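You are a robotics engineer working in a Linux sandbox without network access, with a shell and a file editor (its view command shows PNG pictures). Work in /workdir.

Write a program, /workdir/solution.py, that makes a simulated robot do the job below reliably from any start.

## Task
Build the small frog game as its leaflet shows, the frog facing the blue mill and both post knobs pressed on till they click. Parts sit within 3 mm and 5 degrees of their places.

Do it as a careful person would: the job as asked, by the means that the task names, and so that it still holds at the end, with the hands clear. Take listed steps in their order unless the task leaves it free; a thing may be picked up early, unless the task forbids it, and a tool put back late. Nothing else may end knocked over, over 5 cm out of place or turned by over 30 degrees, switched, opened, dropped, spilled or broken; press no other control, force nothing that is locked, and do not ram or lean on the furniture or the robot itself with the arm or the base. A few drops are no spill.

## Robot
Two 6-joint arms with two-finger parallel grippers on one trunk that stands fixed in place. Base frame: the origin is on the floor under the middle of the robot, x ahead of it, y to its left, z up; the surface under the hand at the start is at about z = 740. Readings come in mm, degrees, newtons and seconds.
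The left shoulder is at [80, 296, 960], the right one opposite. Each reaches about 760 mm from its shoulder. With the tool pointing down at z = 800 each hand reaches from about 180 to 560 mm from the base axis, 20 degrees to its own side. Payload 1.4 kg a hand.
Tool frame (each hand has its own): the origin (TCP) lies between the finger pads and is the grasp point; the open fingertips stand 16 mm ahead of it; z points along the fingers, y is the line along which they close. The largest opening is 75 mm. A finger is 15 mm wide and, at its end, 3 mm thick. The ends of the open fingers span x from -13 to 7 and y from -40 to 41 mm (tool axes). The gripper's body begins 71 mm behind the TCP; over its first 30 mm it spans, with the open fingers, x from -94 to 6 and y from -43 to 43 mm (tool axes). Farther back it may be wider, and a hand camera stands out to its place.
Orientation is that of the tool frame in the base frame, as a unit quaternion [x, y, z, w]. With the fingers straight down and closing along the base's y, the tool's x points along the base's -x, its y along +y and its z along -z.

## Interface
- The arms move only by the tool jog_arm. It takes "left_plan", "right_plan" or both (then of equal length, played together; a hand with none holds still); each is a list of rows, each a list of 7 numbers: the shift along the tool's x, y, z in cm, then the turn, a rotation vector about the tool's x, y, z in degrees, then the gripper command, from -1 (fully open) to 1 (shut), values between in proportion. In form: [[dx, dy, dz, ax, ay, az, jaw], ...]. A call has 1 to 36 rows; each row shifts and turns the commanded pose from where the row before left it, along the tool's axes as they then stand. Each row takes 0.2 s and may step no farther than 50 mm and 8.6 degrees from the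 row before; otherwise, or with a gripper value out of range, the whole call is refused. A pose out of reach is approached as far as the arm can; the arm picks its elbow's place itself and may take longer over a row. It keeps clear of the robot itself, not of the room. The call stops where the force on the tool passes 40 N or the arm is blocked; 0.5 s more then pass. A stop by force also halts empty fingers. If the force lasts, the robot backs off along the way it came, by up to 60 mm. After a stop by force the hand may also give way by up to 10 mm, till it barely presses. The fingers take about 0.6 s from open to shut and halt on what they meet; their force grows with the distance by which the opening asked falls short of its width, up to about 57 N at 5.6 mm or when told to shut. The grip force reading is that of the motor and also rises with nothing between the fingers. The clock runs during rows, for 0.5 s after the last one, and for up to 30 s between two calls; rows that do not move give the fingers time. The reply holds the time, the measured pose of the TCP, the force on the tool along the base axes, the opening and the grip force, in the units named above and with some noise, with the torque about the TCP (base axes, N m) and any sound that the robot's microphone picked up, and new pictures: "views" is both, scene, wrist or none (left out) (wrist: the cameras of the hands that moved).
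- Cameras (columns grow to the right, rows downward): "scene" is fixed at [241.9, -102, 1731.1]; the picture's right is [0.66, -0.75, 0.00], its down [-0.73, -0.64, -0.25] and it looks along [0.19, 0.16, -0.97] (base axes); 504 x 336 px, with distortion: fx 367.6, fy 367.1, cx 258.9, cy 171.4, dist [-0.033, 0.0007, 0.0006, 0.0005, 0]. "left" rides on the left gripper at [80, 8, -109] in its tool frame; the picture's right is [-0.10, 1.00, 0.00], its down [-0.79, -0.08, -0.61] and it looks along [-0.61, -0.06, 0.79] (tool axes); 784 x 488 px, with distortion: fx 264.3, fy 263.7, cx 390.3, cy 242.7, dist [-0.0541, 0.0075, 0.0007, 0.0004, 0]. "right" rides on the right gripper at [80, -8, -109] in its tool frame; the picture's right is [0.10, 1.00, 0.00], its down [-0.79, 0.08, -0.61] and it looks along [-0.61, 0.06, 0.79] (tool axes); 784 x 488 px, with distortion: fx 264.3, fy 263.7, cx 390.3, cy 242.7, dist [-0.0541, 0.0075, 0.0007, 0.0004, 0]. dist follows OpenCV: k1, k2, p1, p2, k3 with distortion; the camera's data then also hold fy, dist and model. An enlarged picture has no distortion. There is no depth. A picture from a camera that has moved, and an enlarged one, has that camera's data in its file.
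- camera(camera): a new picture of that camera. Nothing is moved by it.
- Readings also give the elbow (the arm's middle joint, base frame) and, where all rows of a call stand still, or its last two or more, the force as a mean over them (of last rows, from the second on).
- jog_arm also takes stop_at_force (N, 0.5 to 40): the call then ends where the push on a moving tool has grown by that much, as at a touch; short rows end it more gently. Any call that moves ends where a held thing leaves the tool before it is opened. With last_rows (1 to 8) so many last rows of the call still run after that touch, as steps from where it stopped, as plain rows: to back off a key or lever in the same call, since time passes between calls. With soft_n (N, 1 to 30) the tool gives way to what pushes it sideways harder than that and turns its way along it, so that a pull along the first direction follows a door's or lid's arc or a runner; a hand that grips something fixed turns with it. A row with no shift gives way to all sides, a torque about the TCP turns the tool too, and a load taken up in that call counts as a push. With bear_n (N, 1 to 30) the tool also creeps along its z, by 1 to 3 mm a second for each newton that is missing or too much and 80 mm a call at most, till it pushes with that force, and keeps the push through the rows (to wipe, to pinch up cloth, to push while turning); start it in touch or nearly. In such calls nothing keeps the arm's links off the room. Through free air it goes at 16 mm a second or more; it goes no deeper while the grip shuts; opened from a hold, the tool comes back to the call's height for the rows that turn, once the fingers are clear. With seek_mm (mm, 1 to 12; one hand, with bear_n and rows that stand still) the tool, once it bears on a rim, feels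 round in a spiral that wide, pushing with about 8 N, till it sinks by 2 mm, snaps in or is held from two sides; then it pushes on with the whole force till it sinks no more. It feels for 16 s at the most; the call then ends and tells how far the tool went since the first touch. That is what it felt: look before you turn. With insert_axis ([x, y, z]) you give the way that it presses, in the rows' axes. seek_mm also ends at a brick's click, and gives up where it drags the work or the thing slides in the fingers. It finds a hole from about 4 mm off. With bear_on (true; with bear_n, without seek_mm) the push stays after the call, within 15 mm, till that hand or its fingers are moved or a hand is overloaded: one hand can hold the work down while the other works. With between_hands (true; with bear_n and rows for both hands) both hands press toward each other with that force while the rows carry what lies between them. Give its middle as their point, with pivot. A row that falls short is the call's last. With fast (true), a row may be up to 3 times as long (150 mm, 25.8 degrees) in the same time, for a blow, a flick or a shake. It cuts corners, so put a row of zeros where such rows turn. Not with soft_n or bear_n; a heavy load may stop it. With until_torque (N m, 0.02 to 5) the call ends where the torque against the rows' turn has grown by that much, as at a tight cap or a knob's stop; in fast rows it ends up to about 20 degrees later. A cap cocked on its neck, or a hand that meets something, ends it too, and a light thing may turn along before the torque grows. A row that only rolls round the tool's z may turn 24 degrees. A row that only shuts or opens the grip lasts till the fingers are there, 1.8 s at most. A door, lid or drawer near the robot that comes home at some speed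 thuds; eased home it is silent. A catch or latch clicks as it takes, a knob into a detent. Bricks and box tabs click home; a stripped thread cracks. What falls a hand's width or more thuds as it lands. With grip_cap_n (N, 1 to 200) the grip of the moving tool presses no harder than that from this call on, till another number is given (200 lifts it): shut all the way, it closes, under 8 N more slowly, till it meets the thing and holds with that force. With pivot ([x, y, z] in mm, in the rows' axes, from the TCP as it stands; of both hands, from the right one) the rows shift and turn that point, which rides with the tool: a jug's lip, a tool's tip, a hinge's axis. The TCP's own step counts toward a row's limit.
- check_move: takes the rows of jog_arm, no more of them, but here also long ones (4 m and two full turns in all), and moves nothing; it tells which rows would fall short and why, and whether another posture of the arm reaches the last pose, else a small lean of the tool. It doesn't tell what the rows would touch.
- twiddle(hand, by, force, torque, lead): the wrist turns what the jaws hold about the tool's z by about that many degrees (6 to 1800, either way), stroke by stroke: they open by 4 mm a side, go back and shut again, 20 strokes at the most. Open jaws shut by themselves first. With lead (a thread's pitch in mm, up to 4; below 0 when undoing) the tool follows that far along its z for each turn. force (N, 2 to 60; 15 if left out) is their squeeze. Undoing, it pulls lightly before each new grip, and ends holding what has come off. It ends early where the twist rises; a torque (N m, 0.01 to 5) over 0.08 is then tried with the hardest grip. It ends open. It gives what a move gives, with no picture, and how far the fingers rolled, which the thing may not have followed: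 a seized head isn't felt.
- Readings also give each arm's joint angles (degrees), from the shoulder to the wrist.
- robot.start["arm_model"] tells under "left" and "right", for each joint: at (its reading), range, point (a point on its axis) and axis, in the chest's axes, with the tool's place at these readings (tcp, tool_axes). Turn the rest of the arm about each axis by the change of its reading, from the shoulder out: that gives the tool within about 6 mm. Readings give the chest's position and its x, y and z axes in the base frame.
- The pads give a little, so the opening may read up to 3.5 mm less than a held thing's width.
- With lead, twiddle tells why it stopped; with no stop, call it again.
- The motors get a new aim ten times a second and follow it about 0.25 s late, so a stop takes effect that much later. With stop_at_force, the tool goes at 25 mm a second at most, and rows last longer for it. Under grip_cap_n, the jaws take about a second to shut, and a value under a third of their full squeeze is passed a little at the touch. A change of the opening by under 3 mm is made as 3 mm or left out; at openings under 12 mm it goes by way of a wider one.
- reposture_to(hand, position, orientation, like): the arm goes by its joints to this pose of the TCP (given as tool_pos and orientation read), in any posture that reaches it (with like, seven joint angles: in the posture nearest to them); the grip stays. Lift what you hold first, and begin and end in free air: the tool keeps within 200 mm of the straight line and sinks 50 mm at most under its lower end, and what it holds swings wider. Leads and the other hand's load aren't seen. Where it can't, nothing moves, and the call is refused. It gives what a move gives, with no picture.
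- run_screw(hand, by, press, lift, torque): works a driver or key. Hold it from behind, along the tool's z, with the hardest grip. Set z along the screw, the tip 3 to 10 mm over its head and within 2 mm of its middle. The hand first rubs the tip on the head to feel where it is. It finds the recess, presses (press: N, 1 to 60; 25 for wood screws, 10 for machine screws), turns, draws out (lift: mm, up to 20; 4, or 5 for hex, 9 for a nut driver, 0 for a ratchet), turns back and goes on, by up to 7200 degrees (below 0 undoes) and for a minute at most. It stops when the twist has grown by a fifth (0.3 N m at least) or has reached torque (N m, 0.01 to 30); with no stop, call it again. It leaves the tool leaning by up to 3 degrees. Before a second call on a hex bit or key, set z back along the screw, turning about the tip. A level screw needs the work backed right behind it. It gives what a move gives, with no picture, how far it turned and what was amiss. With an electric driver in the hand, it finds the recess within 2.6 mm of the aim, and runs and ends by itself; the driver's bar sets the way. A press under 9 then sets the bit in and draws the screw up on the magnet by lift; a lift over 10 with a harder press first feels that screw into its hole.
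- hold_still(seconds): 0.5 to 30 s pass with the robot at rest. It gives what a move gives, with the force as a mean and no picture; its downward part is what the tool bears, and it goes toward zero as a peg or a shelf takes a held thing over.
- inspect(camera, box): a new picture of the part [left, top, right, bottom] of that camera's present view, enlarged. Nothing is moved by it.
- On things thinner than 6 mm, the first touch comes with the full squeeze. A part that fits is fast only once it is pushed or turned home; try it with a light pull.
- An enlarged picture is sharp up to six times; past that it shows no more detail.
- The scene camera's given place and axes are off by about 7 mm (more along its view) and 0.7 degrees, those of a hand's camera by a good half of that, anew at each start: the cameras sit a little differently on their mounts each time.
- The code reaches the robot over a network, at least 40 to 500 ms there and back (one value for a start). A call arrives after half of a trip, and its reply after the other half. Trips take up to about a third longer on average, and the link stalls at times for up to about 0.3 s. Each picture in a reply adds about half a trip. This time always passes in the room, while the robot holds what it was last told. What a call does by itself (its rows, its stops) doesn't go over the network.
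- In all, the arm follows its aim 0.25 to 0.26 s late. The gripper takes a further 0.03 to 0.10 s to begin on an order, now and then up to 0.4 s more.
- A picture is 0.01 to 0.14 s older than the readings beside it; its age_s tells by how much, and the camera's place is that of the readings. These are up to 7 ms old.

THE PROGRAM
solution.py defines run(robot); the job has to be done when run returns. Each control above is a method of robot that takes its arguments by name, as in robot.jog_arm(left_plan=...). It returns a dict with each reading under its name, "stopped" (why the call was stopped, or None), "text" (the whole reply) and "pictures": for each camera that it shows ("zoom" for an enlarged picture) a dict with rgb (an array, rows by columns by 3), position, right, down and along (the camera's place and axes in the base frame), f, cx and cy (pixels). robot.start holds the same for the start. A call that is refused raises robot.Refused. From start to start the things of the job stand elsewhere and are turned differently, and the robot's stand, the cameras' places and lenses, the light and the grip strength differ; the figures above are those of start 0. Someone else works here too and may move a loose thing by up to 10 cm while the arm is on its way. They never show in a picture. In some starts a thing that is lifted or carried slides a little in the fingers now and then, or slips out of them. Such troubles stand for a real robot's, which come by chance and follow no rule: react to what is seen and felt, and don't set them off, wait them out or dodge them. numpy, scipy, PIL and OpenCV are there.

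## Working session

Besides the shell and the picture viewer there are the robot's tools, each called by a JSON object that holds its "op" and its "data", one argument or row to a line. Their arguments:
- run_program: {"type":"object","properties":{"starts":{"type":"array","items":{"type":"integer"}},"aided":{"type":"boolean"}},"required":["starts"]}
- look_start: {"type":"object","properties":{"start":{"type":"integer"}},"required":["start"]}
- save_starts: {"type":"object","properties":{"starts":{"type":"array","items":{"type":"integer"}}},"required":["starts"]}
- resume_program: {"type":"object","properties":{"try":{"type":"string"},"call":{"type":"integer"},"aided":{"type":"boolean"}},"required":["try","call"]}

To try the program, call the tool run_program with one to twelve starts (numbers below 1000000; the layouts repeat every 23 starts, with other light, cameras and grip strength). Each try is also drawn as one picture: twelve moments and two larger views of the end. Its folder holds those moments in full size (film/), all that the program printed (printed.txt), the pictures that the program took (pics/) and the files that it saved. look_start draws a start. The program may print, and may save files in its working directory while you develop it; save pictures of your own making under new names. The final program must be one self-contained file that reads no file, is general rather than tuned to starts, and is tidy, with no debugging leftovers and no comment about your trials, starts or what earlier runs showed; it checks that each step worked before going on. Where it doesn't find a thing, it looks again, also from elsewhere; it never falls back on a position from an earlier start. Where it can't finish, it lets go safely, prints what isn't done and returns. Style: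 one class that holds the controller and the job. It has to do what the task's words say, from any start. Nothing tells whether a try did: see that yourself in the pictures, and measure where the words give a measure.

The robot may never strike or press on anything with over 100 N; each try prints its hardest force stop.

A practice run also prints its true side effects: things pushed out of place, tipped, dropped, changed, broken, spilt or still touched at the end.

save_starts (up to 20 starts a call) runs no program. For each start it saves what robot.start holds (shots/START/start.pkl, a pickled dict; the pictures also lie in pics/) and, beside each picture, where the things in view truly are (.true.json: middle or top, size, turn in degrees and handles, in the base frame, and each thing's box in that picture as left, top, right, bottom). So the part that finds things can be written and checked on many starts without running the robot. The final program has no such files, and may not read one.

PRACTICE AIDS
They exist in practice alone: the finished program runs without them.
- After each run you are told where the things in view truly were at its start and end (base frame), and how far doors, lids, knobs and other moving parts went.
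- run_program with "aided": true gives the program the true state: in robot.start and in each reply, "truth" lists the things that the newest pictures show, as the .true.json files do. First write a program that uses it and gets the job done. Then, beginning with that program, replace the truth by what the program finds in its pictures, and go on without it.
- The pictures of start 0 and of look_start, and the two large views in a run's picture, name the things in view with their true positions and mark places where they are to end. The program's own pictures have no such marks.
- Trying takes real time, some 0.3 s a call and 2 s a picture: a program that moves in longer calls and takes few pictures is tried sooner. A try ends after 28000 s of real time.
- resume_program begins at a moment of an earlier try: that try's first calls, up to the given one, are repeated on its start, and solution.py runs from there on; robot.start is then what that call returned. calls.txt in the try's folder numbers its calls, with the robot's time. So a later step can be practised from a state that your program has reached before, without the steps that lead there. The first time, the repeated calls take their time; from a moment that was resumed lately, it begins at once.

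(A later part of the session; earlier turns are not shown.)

```bash
cd /workdir && cat src/d_vision.py && cat dev/lib.py && cat dev/t76.py dev/t67.py dev/t69.py
```

```text
# ---------------------------------------------------------------- pictures

WOBBLE = 2.0        # mm by which views from different postures disagree
ROUGH = 0.2         # mm by which a model's edges may be off
SHADE = np.float32(1 / 64)      # the unit in which a view keeps its colours


def project(view, points):
    """Pixels of points that are given in the camera's frame."""
    xy = points[..., :2] / np.maximum(points[..., 2:], 1.0)
    if view.dist is not None:
        k1, k2, p1, p2 = view.dist[:4]
        x, y = xy[..., :1], xy[..., 1:]
        r2 = np.minimum(x * x + y * y, 5)
        xy = xy * (1 + k1 * r2 + k2 * r2 * r2) + np.concatenate(
            [2 * p1 * x * y + p2 * (r2 + 2 * x * x), p1 * (r2 + 2 * y * y) + 2 * p2 * x * y], -1)
    return xy * view.focal + view.centre


def rays_of(view, pixels):
    """Directions, in the camera's frame, that the pixels look along."""
    pixels = np.asarray(pixels, float)
    rays = np.concatenate([(pixels - view.centre) / view.focal, np.ones_like(pixels[..., :1])], -1)
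    for _ in range(8):
        rays[..., :2] += (pixels - project(view, rays)) / view.focal
    return unit(rays)


def within(view, pixels, margin=0):
    return ((pixels >= margin) & (pixels <= view.size - 1 - margin)).all(-1)


def sample(image, pixels):
    """The image's values at an array (n, m, 2) of pixels."""
    return cv2.remap(image, pixels.astype(np.float32), None, cv2.INTER_LINEAR, borderMode=cv2.BORDER_REPLICATE)


def ramp(value, low, high):
    return np.clip((value - low) / (high - low), 0, 1)


def likeness(rgb):
    """How well each colour of the kit fits each of these values, from 0 to 1, along a new last axis."""
    r, g, b = np.moveaxis(np.log(rgb + 5), -1, 0)
    warm, cold, light = r - g, b - g, rgb.max(-1)
    return np.stack([
        ramp(warm, -0.04, -0.16) * ramp(cold, 0.08, -0.04),
        ramp(warm, 0.42, 0.58) * ramp(cold + 0.6 * warm, -0.28, -0.12),
        ramp(cold, -0.56, -0.78) * ramp(warm, 0.7, 0.52) * ramp(warm - 0.5 * cold, 0.05, 0.25),
        ramp(cold, 0.12, 0.25) * ramp(warm, -0.04, -0.15),
        ramp(warm, 0.16, 0.11) * ramp(warm, -0.08, -0.03) * ramp(cold, -0.5, -0.38) * ramp(cold, -0.03, -0.1) * ramp(light, 35, 65),
        ramp(warm, 0.1, 0.17) * ramp(warm, 0.5, 0.4) * ramp(cold, -0.72, -0.6) * ramp(cold, -0.12, -0.24),
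        ramp(cold, -0.22, -0.12) * ramp(cold, 0.25, 0.15) * ramp(np.abs(warm), 0.2, 0.1) * ramp(light, 130, 90),
        np.full_like(warm, 0.5)], -1)


def make_view(picture, balance=np.ones(3)):
    """The picture with its colours balanced. What is too bright to have a colour is taken for cream."""
    rgb = picture["rgb"].astype(np.float32) * np.float32(balance)
    glare = (ramp(picture["rgb"].max(-1), 235.0, 252.0) * ramp(picture["rgb"].min(-1), 170.0, 200.0))[..., None]
    rgb = np.float32(rgb + glare * (rgb[..., 1:2] * (1.03, 1.0, 0.82) - rgb))
    axes = np.c_[picture["right"], picture["down"], picture["along"]]
    return Record(rgb=np.uint16(cv2.GaussianBlur(rgb, (0, 0), 0.6) / SHADE), size=np.array(rgb.shape[1::-1]),
                  focal=np.array([picture["f"], picture.get("fy", picture["f"])]),
                  centre=np.array([picture["cx"], picture["cy"]]), dist=picture.get("dist"), wobble=WOBBLE,
                  camera=pose(picture["position"], Rotation.from_matrix(axes).as_matrix()))


def tied(view, seen, at):
    """The view, with its camera moved so that what it shows at the pose seen comes to lie at the other pose."""
    return Record(**{**vars(view), "camera": at @ inverse(seen) @ view.camera, "wobble": 0.4})


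def visible_outline(view, model, at, others, count):
    """About so many outline points of the model, which lies at that pose in the camera's frame."""
    eye = inverse(at)[:3, 3]
    pixel = max(norm(eye - model.middle) - model.radius / 2, 40) / view.focal[0]
    line = outline(model, eye, max(2 * pixel, 16 * model.radius / count))
    line.points, line.across = carry(at, line.points), line.across @ at[:3, :3].T
    keep = (line.points[:, 2] > 25) & within(view, project(view, line.points), 3)
    for other, other_at in others:
        back = inverse(other_at)
        keep[keep] = ~hidden(other, back[:3, 3], carry(back, line.points[keep]))
    return Record(**{key: value[keep] for key, value in vars(line).items()})


def find_edges(view, line, reach, inward):
    """For each outline point, the three best edges of the picture across it, within reach pixels.

    inward is what an edge counts that has the model's colour on both sides, or a dull colour for cream in the shade.
    """
    pixels = project(view, line.points)
    along = project(view, line.points + 0.05 * unit(np.cross(line.points, line.across))) - pixels
    normals = unit(along[:, ::-1] * (1, -1))
    normals *= np.sign((normals * (project(view, line.points + 0.05 * line.across) - pixels)).sum(1))[:, None]
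    stride = max(0.5, reach / 16)
    side = int(np.ceil(2.0 / stride))
    steps = np.arange(-int(reach / stride) - side - 1, int(reach / stride) + side + 2) * stride
    track = pixels[:, None] + steps[None, :, None] * normals[:, None]
    profile = sum(sample(view.rgb, track + k * unit(along)[:, None]) * SHADE for k in (-1, 0, 1)) / 3
    slope = ndimage.gaussian_filter1d(profile, max(0.7, 0.6 / stride), axis=1, order=1, mode="nearest")
    slope = np.sqrt((slope ** 2).sum(2) + 2 * slope.var(2) * 3)[:, side:-side]
    inner, outer = profile[:, :-2 * side], profile[:, 2 * side:]
    contrast = np.log(outer + 12) - np.log(inner + 12)
    strength = np.sqrt((contrast ** 2).mean(2) + 3 * contrast.var(2))
    rows = np.arange(len(pixels))
    like_in = likeness(inner)
    like_in[..., CREAM] = np.maximum(like_in[..., CREAM], inward * (1 - like_in[..., :CREAM].max(-1)))
    like_in, like_out = like_in[rows, :, line.colour], likeness(outer)[rows, :, line.colour]
    kind = line.kind[:, None]
    fits = np.where(kind == 1, like_in * (1 - (1 - inward) * like_out), np.where(
        kind == 2, like_in * (contrast.mean(2) < 0), inward * np.minimum(like_in, like_out)))
    weight = (strength ** 2 / (strength ** 2 + 0.12 ** 2) * (0.1 * inward + fits))[:, 1:-1]
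    before, here, after = slope[:, :-2], slope[:, 1:-1], slope[:, 2:]
    weight *= (here > before) & (here >= after) & (here > 0.25 * ndimage.maximum_filter1d(here, 2 * side + 1, axis=1))
    places = steps[side + 1:-side - 1] + stride * np.clip(0.5 * (after - before) / (2 * here - before - after + 1e-6), -0.5, 0.5)
    best = np.argsort(-weight, 1)[:, :3]
    return Record(pixels=pixels, normals=normals, places=np.take_along_axis(places, best, 1),
                  weights=np.take_along_axis(weight, best, 1))


def match_edges(view, points, edges, origin, swell, spread):
    """Misses (pixels), weights and the misses' slopes with respect to a shift and turn about the origin."""
    pixels = project(view, points)
    misses = edges.places - (((pixels - edges.pixels) * edges.normals).sum(1) + swell)[:, None]
    weights = edges.weights / (1 + (misses / spread) ** 2) ** 2
    pick = np.arange(len(points)), weights.argmax(1)
    slopes = np.stack([((project(view, points + 0.01 * axis) - pixels) * edges.normals).sum(1) * 100 for axis in (X, Y, Z)], 1)
    return misses[pick], weights[pick], np.c_[slopes, np.radians(np.cross(points - origin, slopes))]


def fit(model, start, sights, slack, doubt=(30.0, 20.0), count=500, by_last=False):
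    """Refines the model's pose on the edges in the sights, each (view, camera's pose, other models and poses).

    slack is how far (mm) the start may be off; doubt is how firmly it is kept (mm and degrees, or a
    6 x 6 information matrix). The model may be a little too stout or slim, and each of several cameras a little
    out of place; by_last takes the last one's place for exact. The result tells how well the outline matched.
    """
    size = 7 + 3 * len(sights)
    exact = [(by_last or len(sights) == 1) and norm(camera[:3, 3] - sights[-1][1][:3, 3]) < 0.5 for _, camera, _ in sights]
    prior = np.diag(np.r_[np.ones(6), ROUGH, np.repeat(np.where(exact, 1e-3, [view.wobble for view, _, _ in sights]), 3)] ** -2.0)
    prior[:6, :6] = np.diag(np.repeat(doubt, 3) ** -2.0) if np.ndim(doubt) == 1 else doubt
    middle = pose(model.middle)
    at, swell, nudges = start @ middle, 0.0, np.zeros((len(sights), 3))
    finest = min(norm(at[:3, 3] - camera[:3, 3]) / view.focal[0] for view, camera, _ in sights)
    rounds = [slack * 0.45 ** k for k in range(8) if slack * 0.45 ** k > 3 * finest] + [3 * finest]
    for reach in rounds:
        found = []
        for k, (view, camera, others) in enumerate(sights):
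            back = inverse(camera)
            here = back @ pose(nudges[k]) @ at
            line = visible_outline(view, model, here @ inverse(middle), [(m, back @ p) for m, p in others],
                                   count if reach == rounds[-1] else count // 2)
            if len(line.points) > 3:
                scale = view.focal[0] / norm(here[:3, 3])
                edges = find_edges(view, line, max(3.0, reach * scale), 0.4 - 0.35 * ramp(reach, 1.0, 3.0))
                found.append((k, view, back, carry(inverse(here), line.points), edges, scale, line.kind > 0))
        if not found:
            return Record(pose=start, score=0.0, share=0.0, points=0)
        for narrow in (0.6, 0.45, 0.3, 0.22):
            information, pull, matched, total = np.zeros((size, size)), np.zeros(size), 0.0, 0
            for k, view, back, points, edges, scale, contour in found:
                here, spread = back @ pose(nudges[k]) @ at, max(3.0, reach * scale) * narrow
                misses, weights, slopes = match_edges(view, carry(here, points), edges, here[:3, 3], swell * scale * contour, spread)
                slopes = (slopes.reshape(-1, 2, 3) @ back[:3, :3]).reshape(-1, 6)
                slopes = np.c_[slopes, scale * contour, np.kron(np.eye(len(sights))[k], slopes[:, :3])]
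                trust = weights / (spread ** 2 + (ROUGH * scale) ** 2) * min(0.5, 40 / len(points))
                information += slopes.T @ (slopes * trust[:, None])
                pull += slopes.T @ (misses * trust)
                matched += np.minimum(2.5 * weights, 1)[contour].sum()
                total += contour.sum()
            step = np.linalg.solve(information + prior, pull + prior @ np.r_[offset(at, start @ middle), -swell, -nudges.ravel()])
            at, swell, nudges = moved(at, step[:6]), swell + step[6], nudges + step[7:].reshape(-1, 3)
    return Record(pose=at @ inverse(middle), score=matched, share=matched / max(total, 1), points=total)


def best_fit(model, starts, *how):
    """The fit, from one of the starts, that matches the most edges."""
    return max((fit(model, start, *how) for start in starts), key=lambda result: result.score)


def hopped(result, about, steps, model, *how):
    """The result, fitted anew from these steps (shifts and turns in the frame about) to either side, for as long as that pays."""
    hops = about @ moved(np.eye(4), np.vstack([steps, np.negative(steps)])) @ inverse(about)
    for _ in range(4):
        before, result = result, unless_beaten(result, 1.08, model, hops @ result.pose if result.share < 0.8 else [], *how)
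        if result is before:
            break
    return result


def unless_beaten(result, by, model, starts, *how):
    """The result, or else a fit from one of the starts that is so many times as good."""
    best = max([result] + [fit(model, start, *how) for start in starts], key=lambda other: other.score * other.share)
    return best if best.score * best.share > by * result.score * result.share else result
import sys,glob,pickle,json,time,os
os.chdir('/workdir'); sys.path.insert(0,'/workdir')
for f in sorted(glob.glob('src/*.py')):
    if not os.path.basename(f)[0]>'g': exec(compile(open(f).read(),f,'exec'))
if glob.glob('src/h*.py'): exec(compile('\n\n'.join(open(f).read() for f in sorted(glob.glob('src/[g-z]*.py'))),'robot','exec'))
np.set_printoptions(precision=2, suppress=True, linewidth=190)
def overlay(view,items,hand=[]):
    im=np.clip(view.rgb*SHADE,0,255).astype(np.uint8).copy()
    for m,at in items:
        l=visible_outline(view,m,at,[(a,b) for a,b in items if b is not at]+hand,1500); u=project(view,l.points)
        for (x,y),k in zip(u,l.kind): cv2.circle(im,(int(x*16),int(y*16)),8,[(0,255,255),(255,255,255),(255,128,255)][k],-1,cv2.LINE_AA,4)
    return im
def tiles(ims,cols,size,name='pics/b.png'):
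    ims=[cv2.resize(np.uint8(np.clip(i,0,255)),size,interpolation=cv2.INTER_AREA) for i in ims]
    while len(ims)%cols: ims.append(ims[0]*0)
    cv2.imwrite(name,np.vstack([np.hstack(ims[k:k+cols]) for k in range(0,len(ims),cols)])[...,::-1])
def load_survey(path):
    D=pickle.load(open(path+'/survey.pkl','rb')); st=pickle.load(open(path+'/log.pkl','rb'))[0]; bal={}
    for h in HANDS: bal[h]=grey_balance(make_view(st['pictures'][h]),pose(st[h+'_tool_pos'],Rotation.from_quat(st[h+'_orientation']).as_matrix()))
    def un(d):
        v=Record(**d); v.rgb=make_view(dict(st['pictures']['left'],rgb=d['rgb']),bal[d['arm']]).rgb; v.hand=[(gripper(75),inverse(d['mount']))]; v.free=1-sheet(v,*v.hand[0],3); return v
    D['views']=[un(d) for d in D['views']]; D['zooms']=[(k,un(d)) for k,d in D['zooms']]; D['start']=st; return D
PAL=np.array([(0,255,0),(255,0,0),(255,255,0),(0,0,255),(255,255,255),(110,60,20)])
def unpack(d):
    v=Record(**{'wobble':2.0,**d}); v.other_hand=[(gripper(g_),t_) for g_,t_ in d.get('oh',[])]; v.rgb=make_view(dict(rgb=d['raw'] if d['raw'].ndim==3 else cv2.imdecode(d['raw'],1)[...,::-1],right=X,down=Y,along=Z,f=1,cx=0,cy=0,position=0*Z),d['balance']).rgb
    v.hand=[(gripper(round(d['gap'])),inverse(d['mount']))]; v.free=1-sheet(v,*v.hand[0],3); return v
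def rundir(run): return f'runs/{run}' if os.path.isdir(f'runs/{run}') else glob.glob(f'runs/{run}*')[0]
@functools.lru_cache(2)
def shots(run):
    out=[]
    for f in sorted(glob.glob(rundir(run)+'/shots*.pkl')):
        f=open(f,'rb')
        while f.peek(1):
            d=pickle.load(f); out+=d if isinstance(d,list) else [d]
    return out
def log(run): return pickle.load(open(rundir(run)+'/log.pkl','rb'))
def drawn(d,things=None,label=True):
    v=unpack(d); im=overlay(v,[(KIT[k],inverse(v.camera)@p) for k,p in (d['things'] if things is None else things)],v.hand)
    if label: cv2.putText(im,str(d['call']),(8,40),0,1.3,(255,255,255),3)
    return im
def replay(run,upto=99):
    st,L=log(run); S=shots(run); g=FrogGame(Record(start=st)); V=[]
    for d in [d for d in S if d['dist'] is not None][2:upto]:
        v=unpack(d); a=v.arm=g.arms[d['arm']]; a.view=v
        if not any(w.arm is a for w in V): a.mount=d['mount']
        v.camera=g.camera(a,v.joints); V.append(v); yield g,v
def desc(p): return '(%.1f %.1f %.1f y%.1f t%.1f)'%(*p[:3,3],np.degrees(np.arctan2(p[1,0],p[0,0])),np.degrees(np.arccos(np.clip(p[2,2],-1,1))))
def state(run,call=None):
    d=rundir(run); f=sorted(glob.glob(d+'/state_*.pkl')); f=f[-1] if call is None else d+'/state_%03d.pkl'%call
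    g=FrogGame(Record(start=log(run)[0])); D=pickle.load(open(f,'rb'))
    for h,a in D.pop('arms').items(): vars(g.arms[h]).update(a)
    g.things=[Record(model=KIT[t['kind']],**t) for t in D.pop('things')]; g.base=[t for t in g.things if t.kind=='base'][0]
    for h,i in D.pop('holds',{}).items(): g.arms[h].held=g.things[i]
    vars(g).update(D)
    for a in g.arms.values(): a.lookouts=np.zeros((0,6)) if a.lookouts is None else a.lookouts
    return g
def shot(run,call):
    d=[d for d in shots(run) if d['call']==call][0]; v=unpack(d); v.things=d['things']; return v
def thing_in(v,kind,k=None):
    c=[i for i,(kk,p) in enumerate(v.things) if kk==kind]
    i=c[k] if k is not None else min(c,key=lambda i:norm(project(v,carry(inverse(v.camera)@v.things[i][1],KIT[kind].middle))-v.size/2))
    return v.things[i][1],(v,v.camera,[(m,v.camera@a) for m,a in v.hand]+[(KIT[kk],p) for j,(kk,p) in enumerate(v.things) if j!=i])
def crop(v,kind,at,size=480,draw=True,r=1.0):
    m=KIT[kind]; a=inverse(v.camera)@at; im=overlay(v,[(m,a)] if draw else [],v.hand); u=project(v,carry(a,m.corners)); c=(u.min(0)+u.max(0))/2; h=(u.max(0)-u.min(0)).max()/2*r+12
    s=size/2/h; return cv2.warpAffine(im,np.array([[s,0,size/2-s*c[0]],[0,s,size/2-s*c[1]]]),(size,size),flags=cv2.INTER_CUBIC)

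def moves(run,a,b):
    st,L=log(run); prev={}
    for i,(n,k,o,aim) in enumerate(L):
        for h in HANDS:
            if h+'_tool_pos' in o and (h+'_plan' in k or k.get('hand')==h):
                rd=pose(o[h+'_tool_pos'],Rotation.from_quat(o[h+'_orientation']).as_matrix()); j=joints_for(h,rd)
                if a<=i+1<=b: print(i+1,h[0],len(k.get(h+'_plan',[])),j,'d',j-prev.get(h,j),'aim-',joints_for(h,aim[h])-j,o[h+'_ft_force'],o['stopped'] or '')
                prev[h]=j
exec(open('dev/t67.py').read().rsplit("if __name",1)[0])
ims=[]
for a in sys.argv[1:]:
  run,c=a.split(':')
  for c,g,arm,V,base in pairs(run,int(c),int(c)):
    th=arm.held; m=th.model; ss=[g.sight(v,th) for v in V]; tool=g.tool(arm); axes=block_diag(tool[:3,:3],tool[:3,:3]); doubt=axes@np.diag(np.array([2.5,.6,2.5,.3,3,.3])**-2)@axes.T
    R=[]; t0=time.time()
    for ang in (-8,-4,0,4,8):
        for dx in (-6,0,6):
          for dz in (-4,0,4,8):
            r=fit(m,tool@pose((dx,0,10+dz))@spin(ang*Y)@pose(-10*Z)@arm.guesses[0],ss,3,doubt,900,True); r.o=offset(pose(10*Z),inverse(tool)@r.pose@inverse(arm.guesses[0])@pose(10*Z)); R.append(r)
    sh=lambda p:'%d/%d'%tuple(100*fit(m,p,[s],1,(.3,.3),900).share for s in ss)
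    R.sort(key=lambda r:-r.score*r.share); print(c,'%.1fs'%(time.time()-t0),' | '.join('%.2f %s %s'%(r.share,sh(r.pose),r.o.round(1)) for r in R[:4]),offset(base@m.seats[1],R[0].pose)[[0,2,4]], offset(g.base.pose,base))
    ims+=[crop(v,th.kind,R[0].pose,480,r=1.1) for v in V]
tiles(ims[::2]+ims[1::2],len(ims)//2,(480,480))
exec(open('dev/lib.py').read())
def pairs(run,lo=0,hi=9999):
    """two-camera in-hand moments: game, arm, tied views"""
    S=shots(run); st=sorted(int(f[-7:-4]) for f in glob.glob(rundir(run)+'/state_*.pkl'))
    for a,b in zip(S,S[1:]):
        if a['held'] and 'board' in a['held'] and b['arm']!=a['arm'] and b['call']==a['call']+1 and lo<=a['call']<=hi:
            g=state(run,max(c for c in st if c<a['call'])); arm=g.arms[a['arm']]
            if not arm.held: continue
            v,w=unpack(a),unpack(b); arm.joints=v.joints; arm.other.joints=w.joints; arm.gap=a['gap']
            i=[t is arm.held for t in g.things].index(True); arm.held.pose=a['things'][i][1]; arm.first=arm.grip; arm.grip=inverse(g.tool(arm))@arm.held.pose
            b1,b2=g.find_base(v),g.find_base(w)
            if b1 is None or b2 is None: continue
            yield a['call'],g,arm,[tied(w,b2,b1),v],b1
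if __name__=='__main__':
  ims=[]
  for c,g,arm,V,base in pairs('040_start91',350,390):
    th=arm.held; m=th.model; ss=[g.sight(v,th) for v in V]; tool=g.tool(arm); axes=block_diag(tool[:3,:3],tool[:3,:3]); doubt=axes@np.diag(np.array([2.5,1.2,2.5,2.5,3,2.5])**-2)@axes.T
    R=[]; t0=time.time()
    for ang in (-6,0,6,12,18,24):
        for dx in (-6,0,6):
            r=fit(m,tool@pose(10*Z)@spin(ang*Y)@pose(-10*Z)@arm.guesses[0]@pose(dx*X),ss,4,doubt,900,True); r.o=offset(pose(10*Z),inverse(tool)@r.pose@inverse(arm.guesses[0])@pose(10*Z)); R.append(r)
    R.sort(key=lambda r:-r.score*r.share); print(c,'%.1fs'%(time.time()-t0),' | '.join('%.2f %d %s'%(r.share,r.points,r.o[[0,2,4]].round(1)) for r in R[:6]),offset(base@m.seats[1],R[0].pose)[[0,2,4]])
    ims.append(crop(V[0],th.kind,R[0].pose,420,r=1.2))
  tiles(ims,3,(420,420))
exec(open('dev/t67.py').read().rsplit("if __name",1)[0])
import io,contextlib
for run in sys.argv[1:]:
  S=shots(run); out=[]; last=None
  for c,g,arm,V,base in pairs(run):
    th=arm.held; m=th.model; i=[t is th for t in g.things].index(True); ss=[g.sight(v,th) for v in V]; tool=g.tool(arm)
    nx=[d for d in S if d['call']>c+1 and d['arm']==arm.name][0]; old=None
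    if nx['held']: old=tool@inverse(g.tool(arm,nx['joints']))@nx['things'][i][1]
    key=arm.guesses[0].tobytes()
    if last and (last[0]==key or run=='040_start91' and c>400): arm.grip,arm.guesses=last[1:]
    t0=time.time()
    with contextlib.redirect_stdout(io.StringIO()): g.check_grip(arm,V)
    last=(key,arm.grip,arm.guesses); sh=lambda p:'%d/%d'%tuple(100*fit(m,p,[s],1,(.3,.3),900).share for s in ss)
    o=offset(base@min(m.seats@m.same[:,None] if False else [s@a for s in m.seats for a in m.same],key=lambda s:apart(base@s,th.pose)[0]+apart(base@s,th.pose)[1]),th.pose)
    out.append('%d:%s'%(c,sh(th.pose))+('' if old is None else '(%s d%.0f)'%(sh(old),norm(carry(old,m.corners)-carry(th.pose,m.corners)).max())))
  print(run[4:],*out,flush=True)
```

```bash
cd /workdir && cat src/g_robot.py
```

```text
# ---------------------------------------------------------------- the controller and the job

FRICTION = np.array([0.19, 0.65, 0.48, 0.32, 0.29, 0.24])   # degrees by which a moving joint trails its aim
PARKED = {"left": np.array([12.0, -12, 100, 80, 0, 0]), "right": np.array([-12.0, -12, 100, 80, 0, 0])}
HOVER = 5.0         # mm over its first touch at which a part is lined up
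STANDING = np.diag(np.array([6, 6, 4.5, 2, 2, 4]) ** -2.0)   # how well the pose of a part on the map is known
MOVED = 14.0        # mm by which the base has to seem off its place to count as moved
MOST_PULL = 100.0   # mm by which the base may be drawn nearer
REGRIP = 4.0        # what putting a part down and taking it anew costs in a plan


class Trouble(Exception):
    """A step did not work."""


class FrogGame:
    """Drives the two arms, keeps a map of the table and builds the game."""

    def __init__(self, robot):
        self.robot = robot
        self.random = np.random.default_rng(0)
        self.things = []
        self.base = None
        self.bare = None
        self.lost_at = np.array([400.0, 0.0, TABLE])
        self.clicked = False
        self.pressed = set()
        self.setbacks = 0
        self.pulled = 0.0
        self.sightings = []
        self.arms = {hand: Record(name=hand, errors=np.zeros(18), bias=np.zeros(6), sense=np.zeros(6), adrift=True,
                                  jaw=-1.0, held=None, grip=None, guesses=[], unsure=False, width=0.0,
                                  lookouts=np.zeros((0, 6))) for hand in HANDS}
        self.note(robot.start)
        for arm in self.arms.values():
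            view = make_view(robot.start["pictures"][arm.name])
            arm.other = self.arms[HANDS[arm.name == "left"]]
            arm.aim, arm.balance = arm.read, grey_balance(view, arm.read)
            arm.told_mount = arm.mount = inverse(arm.read) @ view.camera

    # ------------------------------------------------------------ moving

    def note(self, reply):
        """Takes the readings of a reply."""
        self.reply = reply
        for hand, arm in self.arms.items():
            if hand + "_tool_pos" in reply:
                arm.gap, arm.force, arm.angles = (reply[hand + name] for name in ("_finger_gap", "_ft_force", "_joint angles"))
                self.follow(arm, pose(reply[hand + "_tool_pos"], Rotation.from_quat(reply[hand + "_orientation"]).as_matrix()))

    def follow(self, arm, read):
        """Takes a reading of the tool's pose."""
        arm.read, arm.joints = read, joints_for(arm.name, read) - arm.sense * PLAY
        if arm.held:
            arm.held.pose = self.tool(arm) @ arm.grip

    def tool(self, arm, joints=None):
        """The tool's true pose."""
        return true_tool(arm.name, arm.errors, arm.joints if joints is None else joints)

    def joints(self, arm, tools):
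        """The joint readings for the poses; a pose that is a little too far is drawn toward the shoulder."""
        joints = readings_for(arm.name, arm.errors, tools)
        inward = unit(SHOULDER[arm.name] - carry(tools, -LINKS[5]))
        for mm in (1, 2.5, 5, 8):
            short = ~(joints[..., 2:3] > LOWEST[2])
            if short.any():
                joints = np.where(short, readings_for(arm.name, arm.errors, pose(mm * inward) @ tools), joints)
        return joints

    def check_reach(self, arm, joints):
        if leeway(arm.name, joints).min() < -2:
            raise Trouble("the %s arm does not reach" % arm.name)

    def play(self, arm, path, **options):
        """Leads the joints through the path, a row a step, aiming ahead by their friction. Tells whether it ran to its end."""
        turned_at, aims = arm.joints, []
        for joints in path:
            moving = np.abs(joints - turned_at) > 0.1
            arm.sense = np.where(moving, np.sign(joints - turned_at), arm.sense)
            turned_at = np.where(moving, joints, turned_at)
            aims.append(tool_at(arm.name, joints + arm.bias + arm.sense * (FRICTION + PLAY)))
        return self.aim_at(arm, aims, **options)

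    def aim_at(self, arm, aims, **options):
        """Leads the robot's aim through these poses. Tells whether it ran to its end."""
        rows = []
        for aim in aims:
            count = int(max(np.array(apart(arm.aim, aim)) / (48, 8.3))) + 1
            for goal in between(arm.aim, aim, np.arange(1, count + 1) / count):
                step, arm.aim = inverse(arm.aim) @ goal, goal
                rows.append([*(step[:3, 3] / 10).tolist(), *turn_of(step).tolist(), arm.jaw])
        for first in range(0, len(rows), 36):
            if not self.jog(arm, rows[first:first + 36], **options):
                return False
        return True

    def jog(self, arm, rows, **options):
        self.note(self.robot.jog_arm(**{arm.name + "_plan": rows}, **options))
        self.clicked |= any(sound in str(self.reply.get("heard")) for sound in ("snap", "click"))
        if self.reply["stopped"] or "out of reach" in self.reply["text"]:
            arm.aim, arm.adrift, arm.sense = arm.read, True, np.zeros(6)
            if arm.held and "left the tool" in self.reply["text"]:
                self.lose(arm.held, "has slipped out of the fingers")
            return False
        return True

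    def anchor(self, arm):
        """After a stop the robot's aim is not known exactly: sets it anew, to where the arm stands."""
        if arm.adrift:
            try:
                aim = arm.read
                self.note(self.robot.reposture_to(hand=arm.name, position=aim[:3, 3].tolist(), like=list(arm.angles),
                                                  orientation=Rotation.from_matrix(aim[:3, :3]).as_quat().tolist()))
                arm.aim, arm.adrift, arm.sense = aim, False, np.zeros(6)
            except self.robot.Refused:
                pass

    def learn_bias(self, arm, wanted, rate):
        arm.bias = np.clip(arm.bias + rate * (wanted - arm.joints), -1.5, 1.5)

    def set_gap(self, arm, gap):
        arm.jaw = float(np.clip(1 - 2 * gap / WIDEST, -1, 1))
        self.jog(arm, [[0, 0, 0, 0, 0, 0, arm.jaw]] * 2)

    # ------------------------------------------------------------ keeping clear

    def others(self, *things):
        return [other for other in self.things if all(other is not thing for thing in things)]

    def room(self, balls, things, beyond=16.0):
        """The least room between each set of balls (..., n, 4) and the things, the table and the trunk, up to beyond."""
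        columns = np.ascontiguousarray(balls.reshape(-1, 4).T)
        x, y, z, radii = columns
        to_trunk = np.hypot(np.maximum(x - TRUNK[0, 0], 0), np.maximum(z - TRUNK[0, 2], 0))
        room = np.minimum(np.minimum(z - TABLE, to_trunk), beyond + radii)
        lows, highs = columns[:3] - (radii + beyond), columns[:3] + (radii + beyond)
        lowest, highest = lows.min(1), highs.max(1)
        for thing in things:
            corners = carry(thing.pose, thing.model.corners)
            low, high = corners.min(0), corners.max(0)
            if (low < highest).all() and (high > lowest).all():
                near = np.flatnonzero(lows[2] < high[2])
                for k in range(2):
                    near = near[(lows[k, near] < high[k]) & (highs[k, near] > low[k])]
                room[near] = np.minimum(room[near], distance_to(thing.model, carry(inverse(thing.pose), columns[:3, near].T)))
        return (room - radii).reshape(balls.shape[:-1]).min(-1)

    def hand_room(self, tools, gap, things, beyond=16.0):
        """The least room round the hand at each of many poses."""
        return np.concatenate([self.room(hand_at(tools[k:k + 150], gap), things, beyond) for k in range(0, len(tools), 150)])

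    def room_on(self, arm, joints, gap=None):
        """The least room round the arm and its load at each of these postures, also while the fingers go to that gap."""
        load = carry(arm.grip, arm.held.model.skin[::2]) if arm.held else None
        gaps = [arm.gap] if gap is None else np.linspace(arm.gap, gap, 3)
        balls = np.concatenate([hand_at(self.tool(arm, joints), between_fingers, load) for between_fingers in gaps], -2)
        return np.minimum(self.room(balls, self.others(arm.held)), room_between({arm.name: joints, arm.other.name: arm.other.joints}))

    def steps(self, arm, corners, length):
        """Postures along straight joint moves through the corners, so many mm (or a sixth as many degrees) apart."""
        fine = np.vstack([np.linspace(a, b, 40)[:-1] for a, b in zip(corners, corners[1:])] + [corners[-1]])
        tools = tool_at(arm.name, fine)
        far, angle = apart(tools[:-1], tools[1:])
        way = np.r_[0, np.cumsum(np.maximum(far, 6 * angle) + 1e-6)]
        marks = np.linspace(0, way[-1], int(way[-1] / length) + 2)
        return np.stack([np.interp(marks, way, column) for column in fine.T], 1), marks

    def route(self, arm, goal):
        """Corners of a short joint path to the goal that keeps clear of everything."""
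        start = arm.joints
        ends = np.minimum(self.room_on(arm, np.array([start, goal])), 14) - 1.5

        def clear(corners):
            path, marks = self.steps(arm, corners, 9)
            needed = np.minimum(14, np.minimum(ends[0] + 0.12 * marks, ends[1] + 0.12 * (marks[-1] - marks)))
            return (leeway(arm.name, path) > min(0, *leeway(arm.name, path[[0, -1]])) - 0.5).all() and all(
                (self.room_on(arm, path[k::4]) >= needed[k::4]).all() for k in range(min(4, len(path))))

        def above(joints, height):
            risen = self.joints(arm, raised(self.tool(arm, joints), height))
            return risen if leeway(arm.name, risen) > 0 else joints + height * np.array([0, -0.2, 0.12, 0.04, 0, 0])

        heights = sorted(itertools.product((0, 30, 70, 120, 180), repeat=2), key=sum)
        options = [[start, above(start, a), above(goal, b), goal] for a, b in heights]
        for _ in range(150):
            a, b = self.random.uniform(10, 180, 2)
            wander = self.random.normal(size=(2, 6)) * (5, 4, 4, 5, 8, 10)
            options.append([start, above(start, a) + wander[0] * a / 120, above(goal, b) + wander[1] * b / 120, goal])
        for corners in options:
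            if clear(corners):
                return corners
        return None

    def travel(self, arm, goal):
        """Takes the arm to these joint readings through free air."""
        self.check_reach(arm, goal)
        self.anchor(arm)
        if room_between({arm.name: goal, arm.other.name: arm.other.joints}) < 25 and goal is not PARKED[arm.name]:
            self.park(arm.other)
        corners = self.route(arm, goal)
        if corners is None:
            if goal is PARKED[arm.name] or not self.park(arm.other):
                raise Trouble("no clear way for the %s arm" % arm.name)
            return self.travel(arm, goal)
        path, _ = self.steps(arm, corners, 30 if arm.held else 40)
        path = np.vstack([path[:1] + (path[1] - path[0]) / 3, path[1:-1], path[-1:] + (path[-2] - path[-1]) / 4, path[-1:]])
        if not self.play(arm, path):
            raise Trouble("the %s arm was stopped on its way" % arm.name)
        self.learn_bias(arm, goal, 0.25)

    def park(self, arm):
        """Takes the arm out of the way; tells whether it had to move."""
        away = np.abs(arm.joints - PARKED[arm.name]).max() > 5
        if away:
            self.travel(arm, PARKED[arm.name])
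        return away

    def glide(self, arm, goals, step=7.0, **options):
        """Takes the tool through the poses in straight lines, so many mm a row. Tells whether it was not stopped."""
        self.anchor(arm)
        tools = [self.tool(arm)]
        for goal in goals:
            count = int(max(np.array(apart(tools[-1], goal)) / (step, 2.5))) + 1
            tools += list(between(tools[-1], goal, np.arange(1, count + 1) / count))
        path = self.joints(arm, np.array(tools[1:]))
        self.check_reach(arm, path)
        return self.play(arm, path, **options)

    def home_in(self, arm, goal, way, points, tolerance):
        """Brings the tool to the pose along the way, again and again till the points, in its frame, are in line with their places."""
        for attempt in range(4):
            if not self.glide(arm, [moved(goal, np.r_[-7 * way, 0, 0, 0]), goal], 5):
                raise Trouble("the %s hand was stopped" % arm.name)
            self.learn_bias(arm, self.joints(arm, goal), 0.6)
            misses = carry(self.tool(arm), points) - carry(goal, points)
            if norm(np.cross(misses, way)).max() < tolerance * (1 + attempt / 4) and np.abs(misses @ way).max() < 3:
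                return

    def nudge(self, arm, step, focus, wiggle):
        """Shifts and turns the aim by the step, about a point of the tool, and then leads it round a level circle that wide."""
        path = self.joints(arm, moved(self.tool(arm) @ pose(focus), [0 * step, step]) @ pose(-focus))
        self.check_reach(arm, path[1:])
        reads, motors = tool_at(arm.name, path), joints_for(arm.name, arm.read)
        circle = [(*point, 0) for point in ring(wiggle, 8) if wiggle] + [0 * Z]
        self.aim_at(arm, pose(circle) @ reads[1] @ inverse(reads[0]) @ arm.aim)
        arm.sense = np.clip(arm.sense + (joints_for(arm.name, arm.read) - motors) / np.maximum(PLAY, 0.1), -1, 1)
        self.follow(arm, arm.read)

    def relax(self, arm):
        """Takes the arm's aim back to where it stands, so that it presses on nothing."""
        self.anchor(arm)
        arm.sense = np.zeros(6)
        self.play(arm, np.array([arm.joints]))

    # ------------------------------------------------------------ looking

    def view_of(self, arm, picture):
        view = make_view(picture, arm.balance)
        self.follow(arm, view.camera @ inverse(arm.told_mount))
        view.arm, view.joints, view.camera = arm, arm.joints, self.camera(arm, arm.joints)
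        view.hand = [(gripper(round(arm.gap)), inverse(self.mount(arm)))]
        view.other_hand = [(gripper(round(arm.other.gap)), self.tool(arm.other))]
        view.free = 1 - sheet(view, *view.hand[0], 3)
        return view

    def mount(self, arm, errors=None):
        return arm.mount @ moved(np.eye(4), (arm.errors if errors is None else errors)[12:])

    def camera(self, arm, joints, errors=None):
        """The camera's true pose."""
        errors = arm.errors if errors is None else errors
        return true_tool(arm.name, errors, joints) @ self.mount(arm, errors)

    def see(self, arm):
        arm.view = self.view_of(arm, self.robot.camera(camera=arm.name)["pictures"][arm.name])
        return arm.view

    def zoom(self, arm, point, radius):
        """An enlarged picture of a ball round the point."""
        inside = carry(inverse(self.camera(arm, arm.joints)), point)
        wide = arm.view
        half = np.clip(radius * wide.focal[0] * norm(inside) / max(inside[2], 30) ** 2, 41, 240) * wide.size / wide.size[1]
        middle = np.clip(project(wide, inside), half, wide.size - half)
        box = [int(value) for value in (*(middle - half), *(middle + half))]
        return self.view_of(arm, self.robot.inspect(camera=arm.name, box=box)["pictures"]["zoom"])

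    def sight(self, view, *but):
        """The view, its camera's pose and all that may hide something in it."""
        others = [(model, view.camera @ at) for model, at in view.hand]
        return view, view.camera, others + view.other_hand + [(thing.model, thing.pose) for thing in self.others(*but)]

    def calibrate_mount(self, arm):
        """Finds the camera's place on the hand from the open fingers' outline."""
        self.see(arm)
        model = shape(fingers(arm.gap, FINGER[:3]))
        sights = [(self.zoom(arm, carry(self.tool(arm), (0, 0, -10)), 48), arm.mount, [])]
        starts = [pose((x, y, x * 0.7)) for x in (-7, 0, 7) for y in (-7, 0, 7)]
        rough = max((fit(model, start, sights, 10, (10, 0.4), 500) for start in starts), key=lambda result: result.share)
        if rough.share > 0.25:
            arm.mount = inverse(fit(model, pose(rough.pose[:3, 3]), sights, 3, (8, 0.4), 900).pose) @ arm.mount

    def explain(self, story):
        """The arms' errors and the base's last place that best explain these sightings, each with the number of its place."""
        sightings = Record(**{key: np.array([vars(s)[key] for s in story]) for key in vars(story[0])})
        _, firsts, sightings.place = np.unique(sightings.place, return_index=True, return_inverse=True)
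        groups = [(arm, rows_of(sightings, sightings.hand == hand)) for hand, arm in self.arms.items() if hand in sightings.hand]
        doubt = np.r_[[1.3, 1, 1, 2.5, 2.5, 2.5], [12, 7, 5, 0.6, 1.2, 1.0], [1, 1, 1, 0.4, 0.4, 0.4]]
        middle, split = pose(60 * Z), 18 * len(groups)

        def bases(values):
            places = values[split:].reshape(-1, 3)
            return pose(np.c_[places[:, :2], np.full(len(places), TABLE)], turn(places[:, 2:] * Z))

        def misses(values):
            out = []
            for (arm, group), errors in zip(groups, values[:split].reshape(-1, 18)):
                seen = self.camera(arm, group.joints, errors) @ group.seen
                out += [(offset(bases(values)[group.place] @ middle, seen @ middle) / np.repeat((0.6, 0.15), 3)).ravel(), errors / doubt]
            return np.concatenate(out)

        firsts = [self.camera(self.arms[story[k].hand], story[k].joints) @ story[k].seen for k in firsts]
        start = np.r_[np.ravel([arm.errors for arm, _ in groups]), np.ravel([(*at[:2, 3], heading(at)) for at in firsts])]
        solution = least_squares(misses, start, loss="soft_l1", f_scale=2.0, x_scale="jac", max_nfev=14)
        return Record(story=story, cost=solution.cost + 60 * len(firsts) - 70 * len(story), base=bases(solution.x)[-1],
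                      errors=list(zip([arm for arm, _ in groups], solution.x[:split].reshape(-1, 18))))

    def calibrate(self, view):
        """Uses the base in this view to calibrate the arms, allowing for its having been moved or mistaken."""
        at = self.find_base(view)
        if at is None:
            return
        self.base = self.base or self.add("base", at)
        place = self.sightings[-1].place if self.sightings else 0
        story = self.sightings + [Record(hand=view.arm.name, joints=view.joints, seen=inverse(view.camera) @ at, place=place)]
        stories = [story]
        if place:
            stories.append([Record(**{**vars(s), "place": min(s.place, place - 1)}) for s in story])
        if apart(at, self.base.pose)[0] > 12:
            stories.append(story[:-1] + [Record(**{**vars(story[-1]), "place": place + 1})])
            stories += [story[:k] + story[k + 1:] for k in range(len(story))[-3:]]
        best = min(map(self.explain, stories), key=lambda explanation: explanation.cost)
        for arm, errors in best.errors:
            arm.errors = errors
        self.sightings, self.base.pose = best.story, best.base
        self.misfit = best.cost + 70 * len(best.story) - 60; self.base_moves = [s.place for s in best.story]  # DEV

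    def move_base(self, at):
        for thing in self.things:
            if thing.seat is not None:
                thing.pose = at @ inverse(self.base.pose) @ thing.pose
        self.base.pose = at

    def add(self, kind, at):
        self.things.append(Record(kind=kind, model=KIT[kind], pose=at, seat=None))
        return self.things[-1]

    def built(self, views):
        """One model of the base and the parts that sit firmly on it, and the sights of it in these views."""
        parts = [thing for thing in self.things if thing.seat is not None and thing.kind not in ("frog", "mill")]
        return assembly(tuple(sorted((part.kind, part.seat) for part in parts))), [self.sight(view, self.base, *parts) for view in views]

    def find_base(self, view):
        """The base's pose as this view has it, or None."""
        model, sights = self.built([view])
        for known in (True, False) if self.base else (False,):
            starts = [self.base.pose] if known else standing_poses(KIT["base"], [view], [], 4)
            best = max((fit(model, guess, sights, 20, (20, 2 if known else 20)) for at in starts
                        for guess in (at, shifted_to_match(view, model, at, 30))), key=lambda result: result.score * result.share)
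            expected = self.base and apart(best.pose, self.base.pose)[0] < MOVED
            if best.points > (70 if expected else 150) and best.share > (0.25 if expected else 0.36):
                return fit(model, best.pose, sights, 4, (20, 3), 1500).pose
        return None

    def lookouts(self, arm):
        """Postures high over the table from which the camera looks down."""
        while len(arm.lookouts) < 2400:
            joints = self.random.uniform((-65, -15, 16, 5, -45, -110), (65, 72, 125, 96, 45, 110), (5000, 6))
            tools = tool_at(arm.name, joints)
            points = carry(tools, [(0, 62, -68), (0, -62, -68), (-94, 62, -68), (-94, -62, -68), (0, 41, 16), (0, -41, 16), (95, 0, -110)])
            lowest = points[..., 2].min(1)
            good = (lowest > TABLE + 185) & (lowest < TABLE + 290) & (tools[:, 2, 2] < -0.65)
            good &= (points[..., 0].min(1) > 150) & (points[..., 0].max(1) < 650) & (np.abs(points[..., 1]).max(1) < 480)
            arm.lookouts = np.vstack([arm.lookouts, joints[good & (leeway(arm.name, joints) > 3)]])
        return arm.lookouts

    def seen_from(self, arm, joints, points):
        """How well each point shows from each posture, from 0 to 1, and the directions in which it is seen."""
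        cameras = self.camera(arm, joints)
        inside = carry(inverse(cameras), points)
        pixels = project(arm.view, inside)
        free = sample(cv2.erode(arm.view.free, np.ones((25, 25), np.uint8)), pixels) * within(arm.view, pixels, 35) * (inside[..., 2] > 80)
        ways = unit(points - cameras[:, None, :3, 3])
        return free * ramp(norm(inside), 560, 300) * ramp(-ways[..., 2], 0.45, 0.8), ways

    def tour(self, points, times, most=8, arms=None, elbow=180):
        """Moves from lookout to lookout till each point has been seen so many times, from different sides.

        At each it yields the arm and how well each point shows from there. The elbow is bent by so many degrees at most.
        """
        lacking, earlier = np.full(len(points), float(times)), []
        for _ in range(most):
            best = None
            for arm in arms or self.arms.values():
                joints = self.lookouts(arm)[self.lookouts(arm)[:, 2] < elbow]
                quality, ways = self.seen_from(arm, joints, points)
                gains = np.minimum(quality, lacking)
                for old_quality, old_ways in earlier:
                    gains *= 1 - np.minimum(2 * old_quality, 0.9) * ramp((ways * old_ways).sum(-1), 0.85, 0.97)
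                whim = self.random.uniform(0, min(self.setbacks, 3) / 10, len(joints))
                gains = gains.sum(1) * (1 - 0.002 * np.abs(joints - arm.joints).max(1) - whim)
                for k in np.argsort(-gains)[:25]:
                    eye = self.camera(arm, joints[k])[:3, 3]
                    shown = ~np.any([hidden(t.model, carry(inverse(t.pose), eye), carry(inverse(t.pose), points))
                                     for t in self.things if t.model.radius > 80 and t.pose[2, 2] > 0.9] + [quality[k] == 0], 0)
                    gain = gains[k] * (quality[k] * lacking * shown).sum() / max((quality[k] * lacking).sum(), 1e-6)
                    if best is None or gain > best[0]:
                        best = gain, arm, joints[k], quality[k] * shown, ways[k].copy()
            gain, arm, joints, quality, ways = best
            if gain < 0.15:
                return
            self.travel(arm, joints)
            useful = quality * (lacking > 0.1)
            lacking = np.maximum(lacking - np.minimum(2 * quality, 1), 0)
            earlier.append((quality, ways))
            yield arm, useful

    def survey(self):
        """Calibrates both arms on the base and returns wide views of the whole table."""
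        views = []
        grid = table_grid(50).reshape(-1, 3)
        for arm in self.arms.values():
            self.travel(arm, PARKED[arm.name] + (0, 10, -10, -15, 0, 0))
            self.calibrate_mount(arm)
        for arm in self.arms.values():
            self.park(arm.other)
            side = grid[(grid[:, 0] > 180) & (grid[:, 0] < 720) & (np.abs(grid[:, 1] - SHOULDER[arm.name][1] * 0.6) < 290)]
            for _ in self.tour(side, 3, most=6, arms=[arm]):
                views.append(self.see(arm))
                self.calibrate(views[-1])
            if self.base is None:
                continue
            corners = carry(self.base.pose, [(x, y, DECK + 35) for x in (-70, 70) for y in (-70, 50)])
            for count, elbow in ((6, 180), (8, 28)):
                lacking = max(count - sum(s.hand == arm.name for s in self.sightings), 2)
                for _ in self.tour(corners, lacking, lacking, [arm], elbow):
                    views.append(self.see(arm))
                    self.calibrate(views[-1])
        if self.base is None:
            raise Trouble("the base is not in sight")
        for view in views:
            view.camera = self.camera(view.arm, view.joints)
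        return views
```

```bash
cd /workdir && export OMP_NUM_THREADS=1 && grep -n "side board" src/c_kit.py | head; grep -n -A14 "def side_board" src/c_kit.py; grep -n -B1 -A22 "gripped side board" runs/041_start113/notes.txt | cut -c1-200 | head -70
```

```text
8:SLOTS = [(kind, pose((0, y, 10))) for kind, y in (("side board", -38), ("side board", 0), ("back board", 38))]
118:    "side board": described(
139:ORDER = ("frog", "mill", "bridge", "bridge", "side board", "side board", "back board", "rail", "knob", "knob", "sun")
112-confirm side board 0.95 0.93 396 [-0.2 -0.  -0.7 -0.4  0.2 -0.2]
113:gripped side board 8.0 7.1 0.3
114-  unslot 1.5 -0.3 91 9
115-  in hand 0.73 165 [-0.2 -0.7 -1.   1.6  1.4  0.1] 1
116-  -- put, call 315
117-  in hand 0.56 174 [ 0.9  0.3 -2.1  1.5  1.8  0.2] 1
118-watch 0.4 [ 353.  -161.4 1073.6]
119-  in hand 0.56 325 [ 2.   0.4 -0.6 -0.7 -3.4 -0.5] 2
120-hover side board [-13.9  -2.1  38.4   0.7  -3.3   0.5] 14.28
121-  in hand 0.55 324 [ 0.7 -0.2 -0.2  0.3 -0.3  0.2] 2
122-hover side board [-8.1 -1.7 33.8 -0.1  1.  -0.4] 8.33
123-  in hand 0.57 325 [ 0.5 -0.1 -0.4  0.3 -0.   0.1] 2
124-hover side board [-9.4 -0.5 37.6 -0.3  1.6 -0.4] 9.49
125-entered [-9.  -3.4 31.1 -1.2  1.9 -0.1] [-3.0, -2.7, 5.7]
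126-  wiggle 4 [-7.5 -2.2 30.4 -1.2  1.5 -0.2] [-1.1, -4.1, 6.7] False
127-  wiggle 7 [-5.9 -0.3 29.9 -0.6  0.8  0.2] [0.0, -4.5, 6.9] False
128-  wiggle 10 [-4.4 -0.2 30.3 -0.1  0.6  0. ] [2.0, -5.4, 8.3] False
129-  wiggle 13 [-2.7  0.6 28.5 -0.1 -0.1 -0.4] [1.5, -4.4, 8.5] False
130-  in hand 0.56 325 [ 0.6  0.1 -1.3 -0.3  1.5  0.1] 2
131-hover side board [-9.8 -3.6 35.1 -0.2  3.   0.5] 10.6
132-  in hand 0.55 321 [ 1.1  0.   0.6 -0.3 -0.5 -0.2] 2
133-hover side board [-9.6  2.5 37.   0.6  1.   0.1] 9.96
134-  in hand 0.56 318 [-0.2 -0.1 -1.2  0.7 -0.5  0. ] 2
135-hover side board [-11.4   7.5  38.2   0.9   1.9   0.1] 13.74
--
185-confirm side board 0.64 0.66 396 [ 0.3 -1.1  1.1 -0.6  0.  -0.1]
186:gripped side board 8.0 7.1 1.0
187-  in hand 0.69 170 [ 2.1 -0.  -2.4  0.7  0.6 -0.4] 1
188-  -- put, call 452
189-  in hand 0.67 175 [-1.8 -0.2  0.5 -0.3  0.4 -0.2] 1
190-watch 0.45 [ 319.9 -127.8 1060. ]
191-  in hand 0.58 332 [-3.9 -1.1  1.9  3.1  0.   0.5] 2
192-hover side board [-10.5  -1.9  34.8  -2.6   0.   -0.9] 10.96
193-  in hand 0.63 326 [-1.3 -0.1 -0.7  0.4 -0.8  0. ] 2
194-hover side board [-0.2  0.8 37.7 -0.1 -0.5  0.2] 0.99
195-entered [ 0.   1.3 36.   0.4 -0.7 -0.1] [-0.3, -0.8, 8.3]
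196-  wiggle 4 [-0.2  0.1 35.5  0.4 -0.6  0.6] [0.7, -1.1, 9.1] False
197-  wiggle 7 [-0.8 -0.1 34.4  0.2 -0.5  0.3] [2.6, -3.6, 9.6] False
198-  wiggle 10 [-3.4 -2.5  9.2  0.   2.  -0.6] [5.2, -3.0, 2.6] False
199-lowered [-2.1 -1.1  7.1 -0.9  0.2 -0.5] [4.2, -2.4, 4.0]
200-  wiggle 4 [-0.7  0.8  7.4 -0.4 -0.1 -0.2] [3.8, -2.3, 5.2] False
201-  wiggle 6 [-0.6  1.   7.4 -0.2  0.2  0. ] [5.3, -3.0, 5.8] False
202-  wiggle 8 [-0.1  1.7  7.2  0.2  0.2  0.2] [4.7, -2.2, 6.1] False
203-  wiggle 8 [-0.1  1.2  7.2  0.4  0.1  0.2] [4.3, -2.1, 7.2] False
204-  in hand 0.64 321 [-0.1 -0.2  0.5  0.4 -1.6  0.3] 2
205-hover side board [ 0.7 -2.3 32.4 -0.1 -1.5 -0.7] 3.26
206-entered [-0.5 -0.2 36.2 -0.3 -0.6 -0.2] [1.7, -2.5, 9.4]
207-  wiggle 4 [-0.4  0.1 35.7 -0.2 -0.3 -0.3] [-2.8, -1.7, 9.8] False
208-  wiggle 7 [-0.1  0.9 35.3  0.2 -0.3 -0.1] [1.9, -2.9, 10.7] False
--
232-confirm side board 0.91 0.88 379 [ 0.5 -0.6 -0.8  0.  -0.1 -0. ]
233:gripped side board 8.0 7.1 2.7
234-  in hand 0.87 160 [ 0.3  1.1  0.   0.9 -1.7 -0.2] 1
235-  -- put, call 534
236-  in hand 0.71 169 [ 0.2 -0.3 -0.7  0.2  0.5  0.1] 1
237-watch 0.4 [ 353.  -161.4 1073.6]
238-  in hand 0.54 320 [-0.2  1.  -2.7 -1.4  0.4 -0.4] 2
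239-hover side board [-17.    1.4  32.7   1.8   0.7   0.7] 17.18
240-  in hand 0.57 306 [-0.   0.6 -0.1 -1.   0.6 -0.1] 2
241-hover side board [ 0.7  0.7 37.7  0.5  0.4  0.4] 1.48
242-entered [-1.4  0.9 19.7  0.   0.1  0.1] [-4.2, 1.9, -0.1]
243-lowered [ 0.1  0.7  1.7  0.  -0.1  0.1] [2.4, -1.0, 3.5]
244-  wiggle 4 [ 0.5  0.1  2.4 -0.1 -0.  -0. ] [3.9, -2.4, 6.2] False
245-  wiggle 6 [ 0.5  0.2  2.3 -0.   0.   0.1] [3.1, -2.3, 4.7] False
246-  wiggle 8 [ 0.4  0.5  1.4 -0.  -0.1  0.1] [4.0, -3.0, 6.5] False
247-  wiggle 8 [ 0.9  1.   1.2  0.1 -0.4  0.2] [5.2, -2.8, 6.3] False
248-sits side board True 0.43 308 [ 0.5 -0.   0.4  0.3  0.9 -0.2]
249-== call 561 t=1182 cpu=318 PICK side board left w8 d9 sq1 c7.2 tilt 40 from (386 206 750 y-13 t0) to 0
250-confirm side board 0.81 0.81 167 [-0.3  0.1  1.8 -0.2  0.2 -0.2]
251-confirm side board 0.86 0.9 386 [ 1.7 -0.3 -0.4  0.2  0.   0.1]
```

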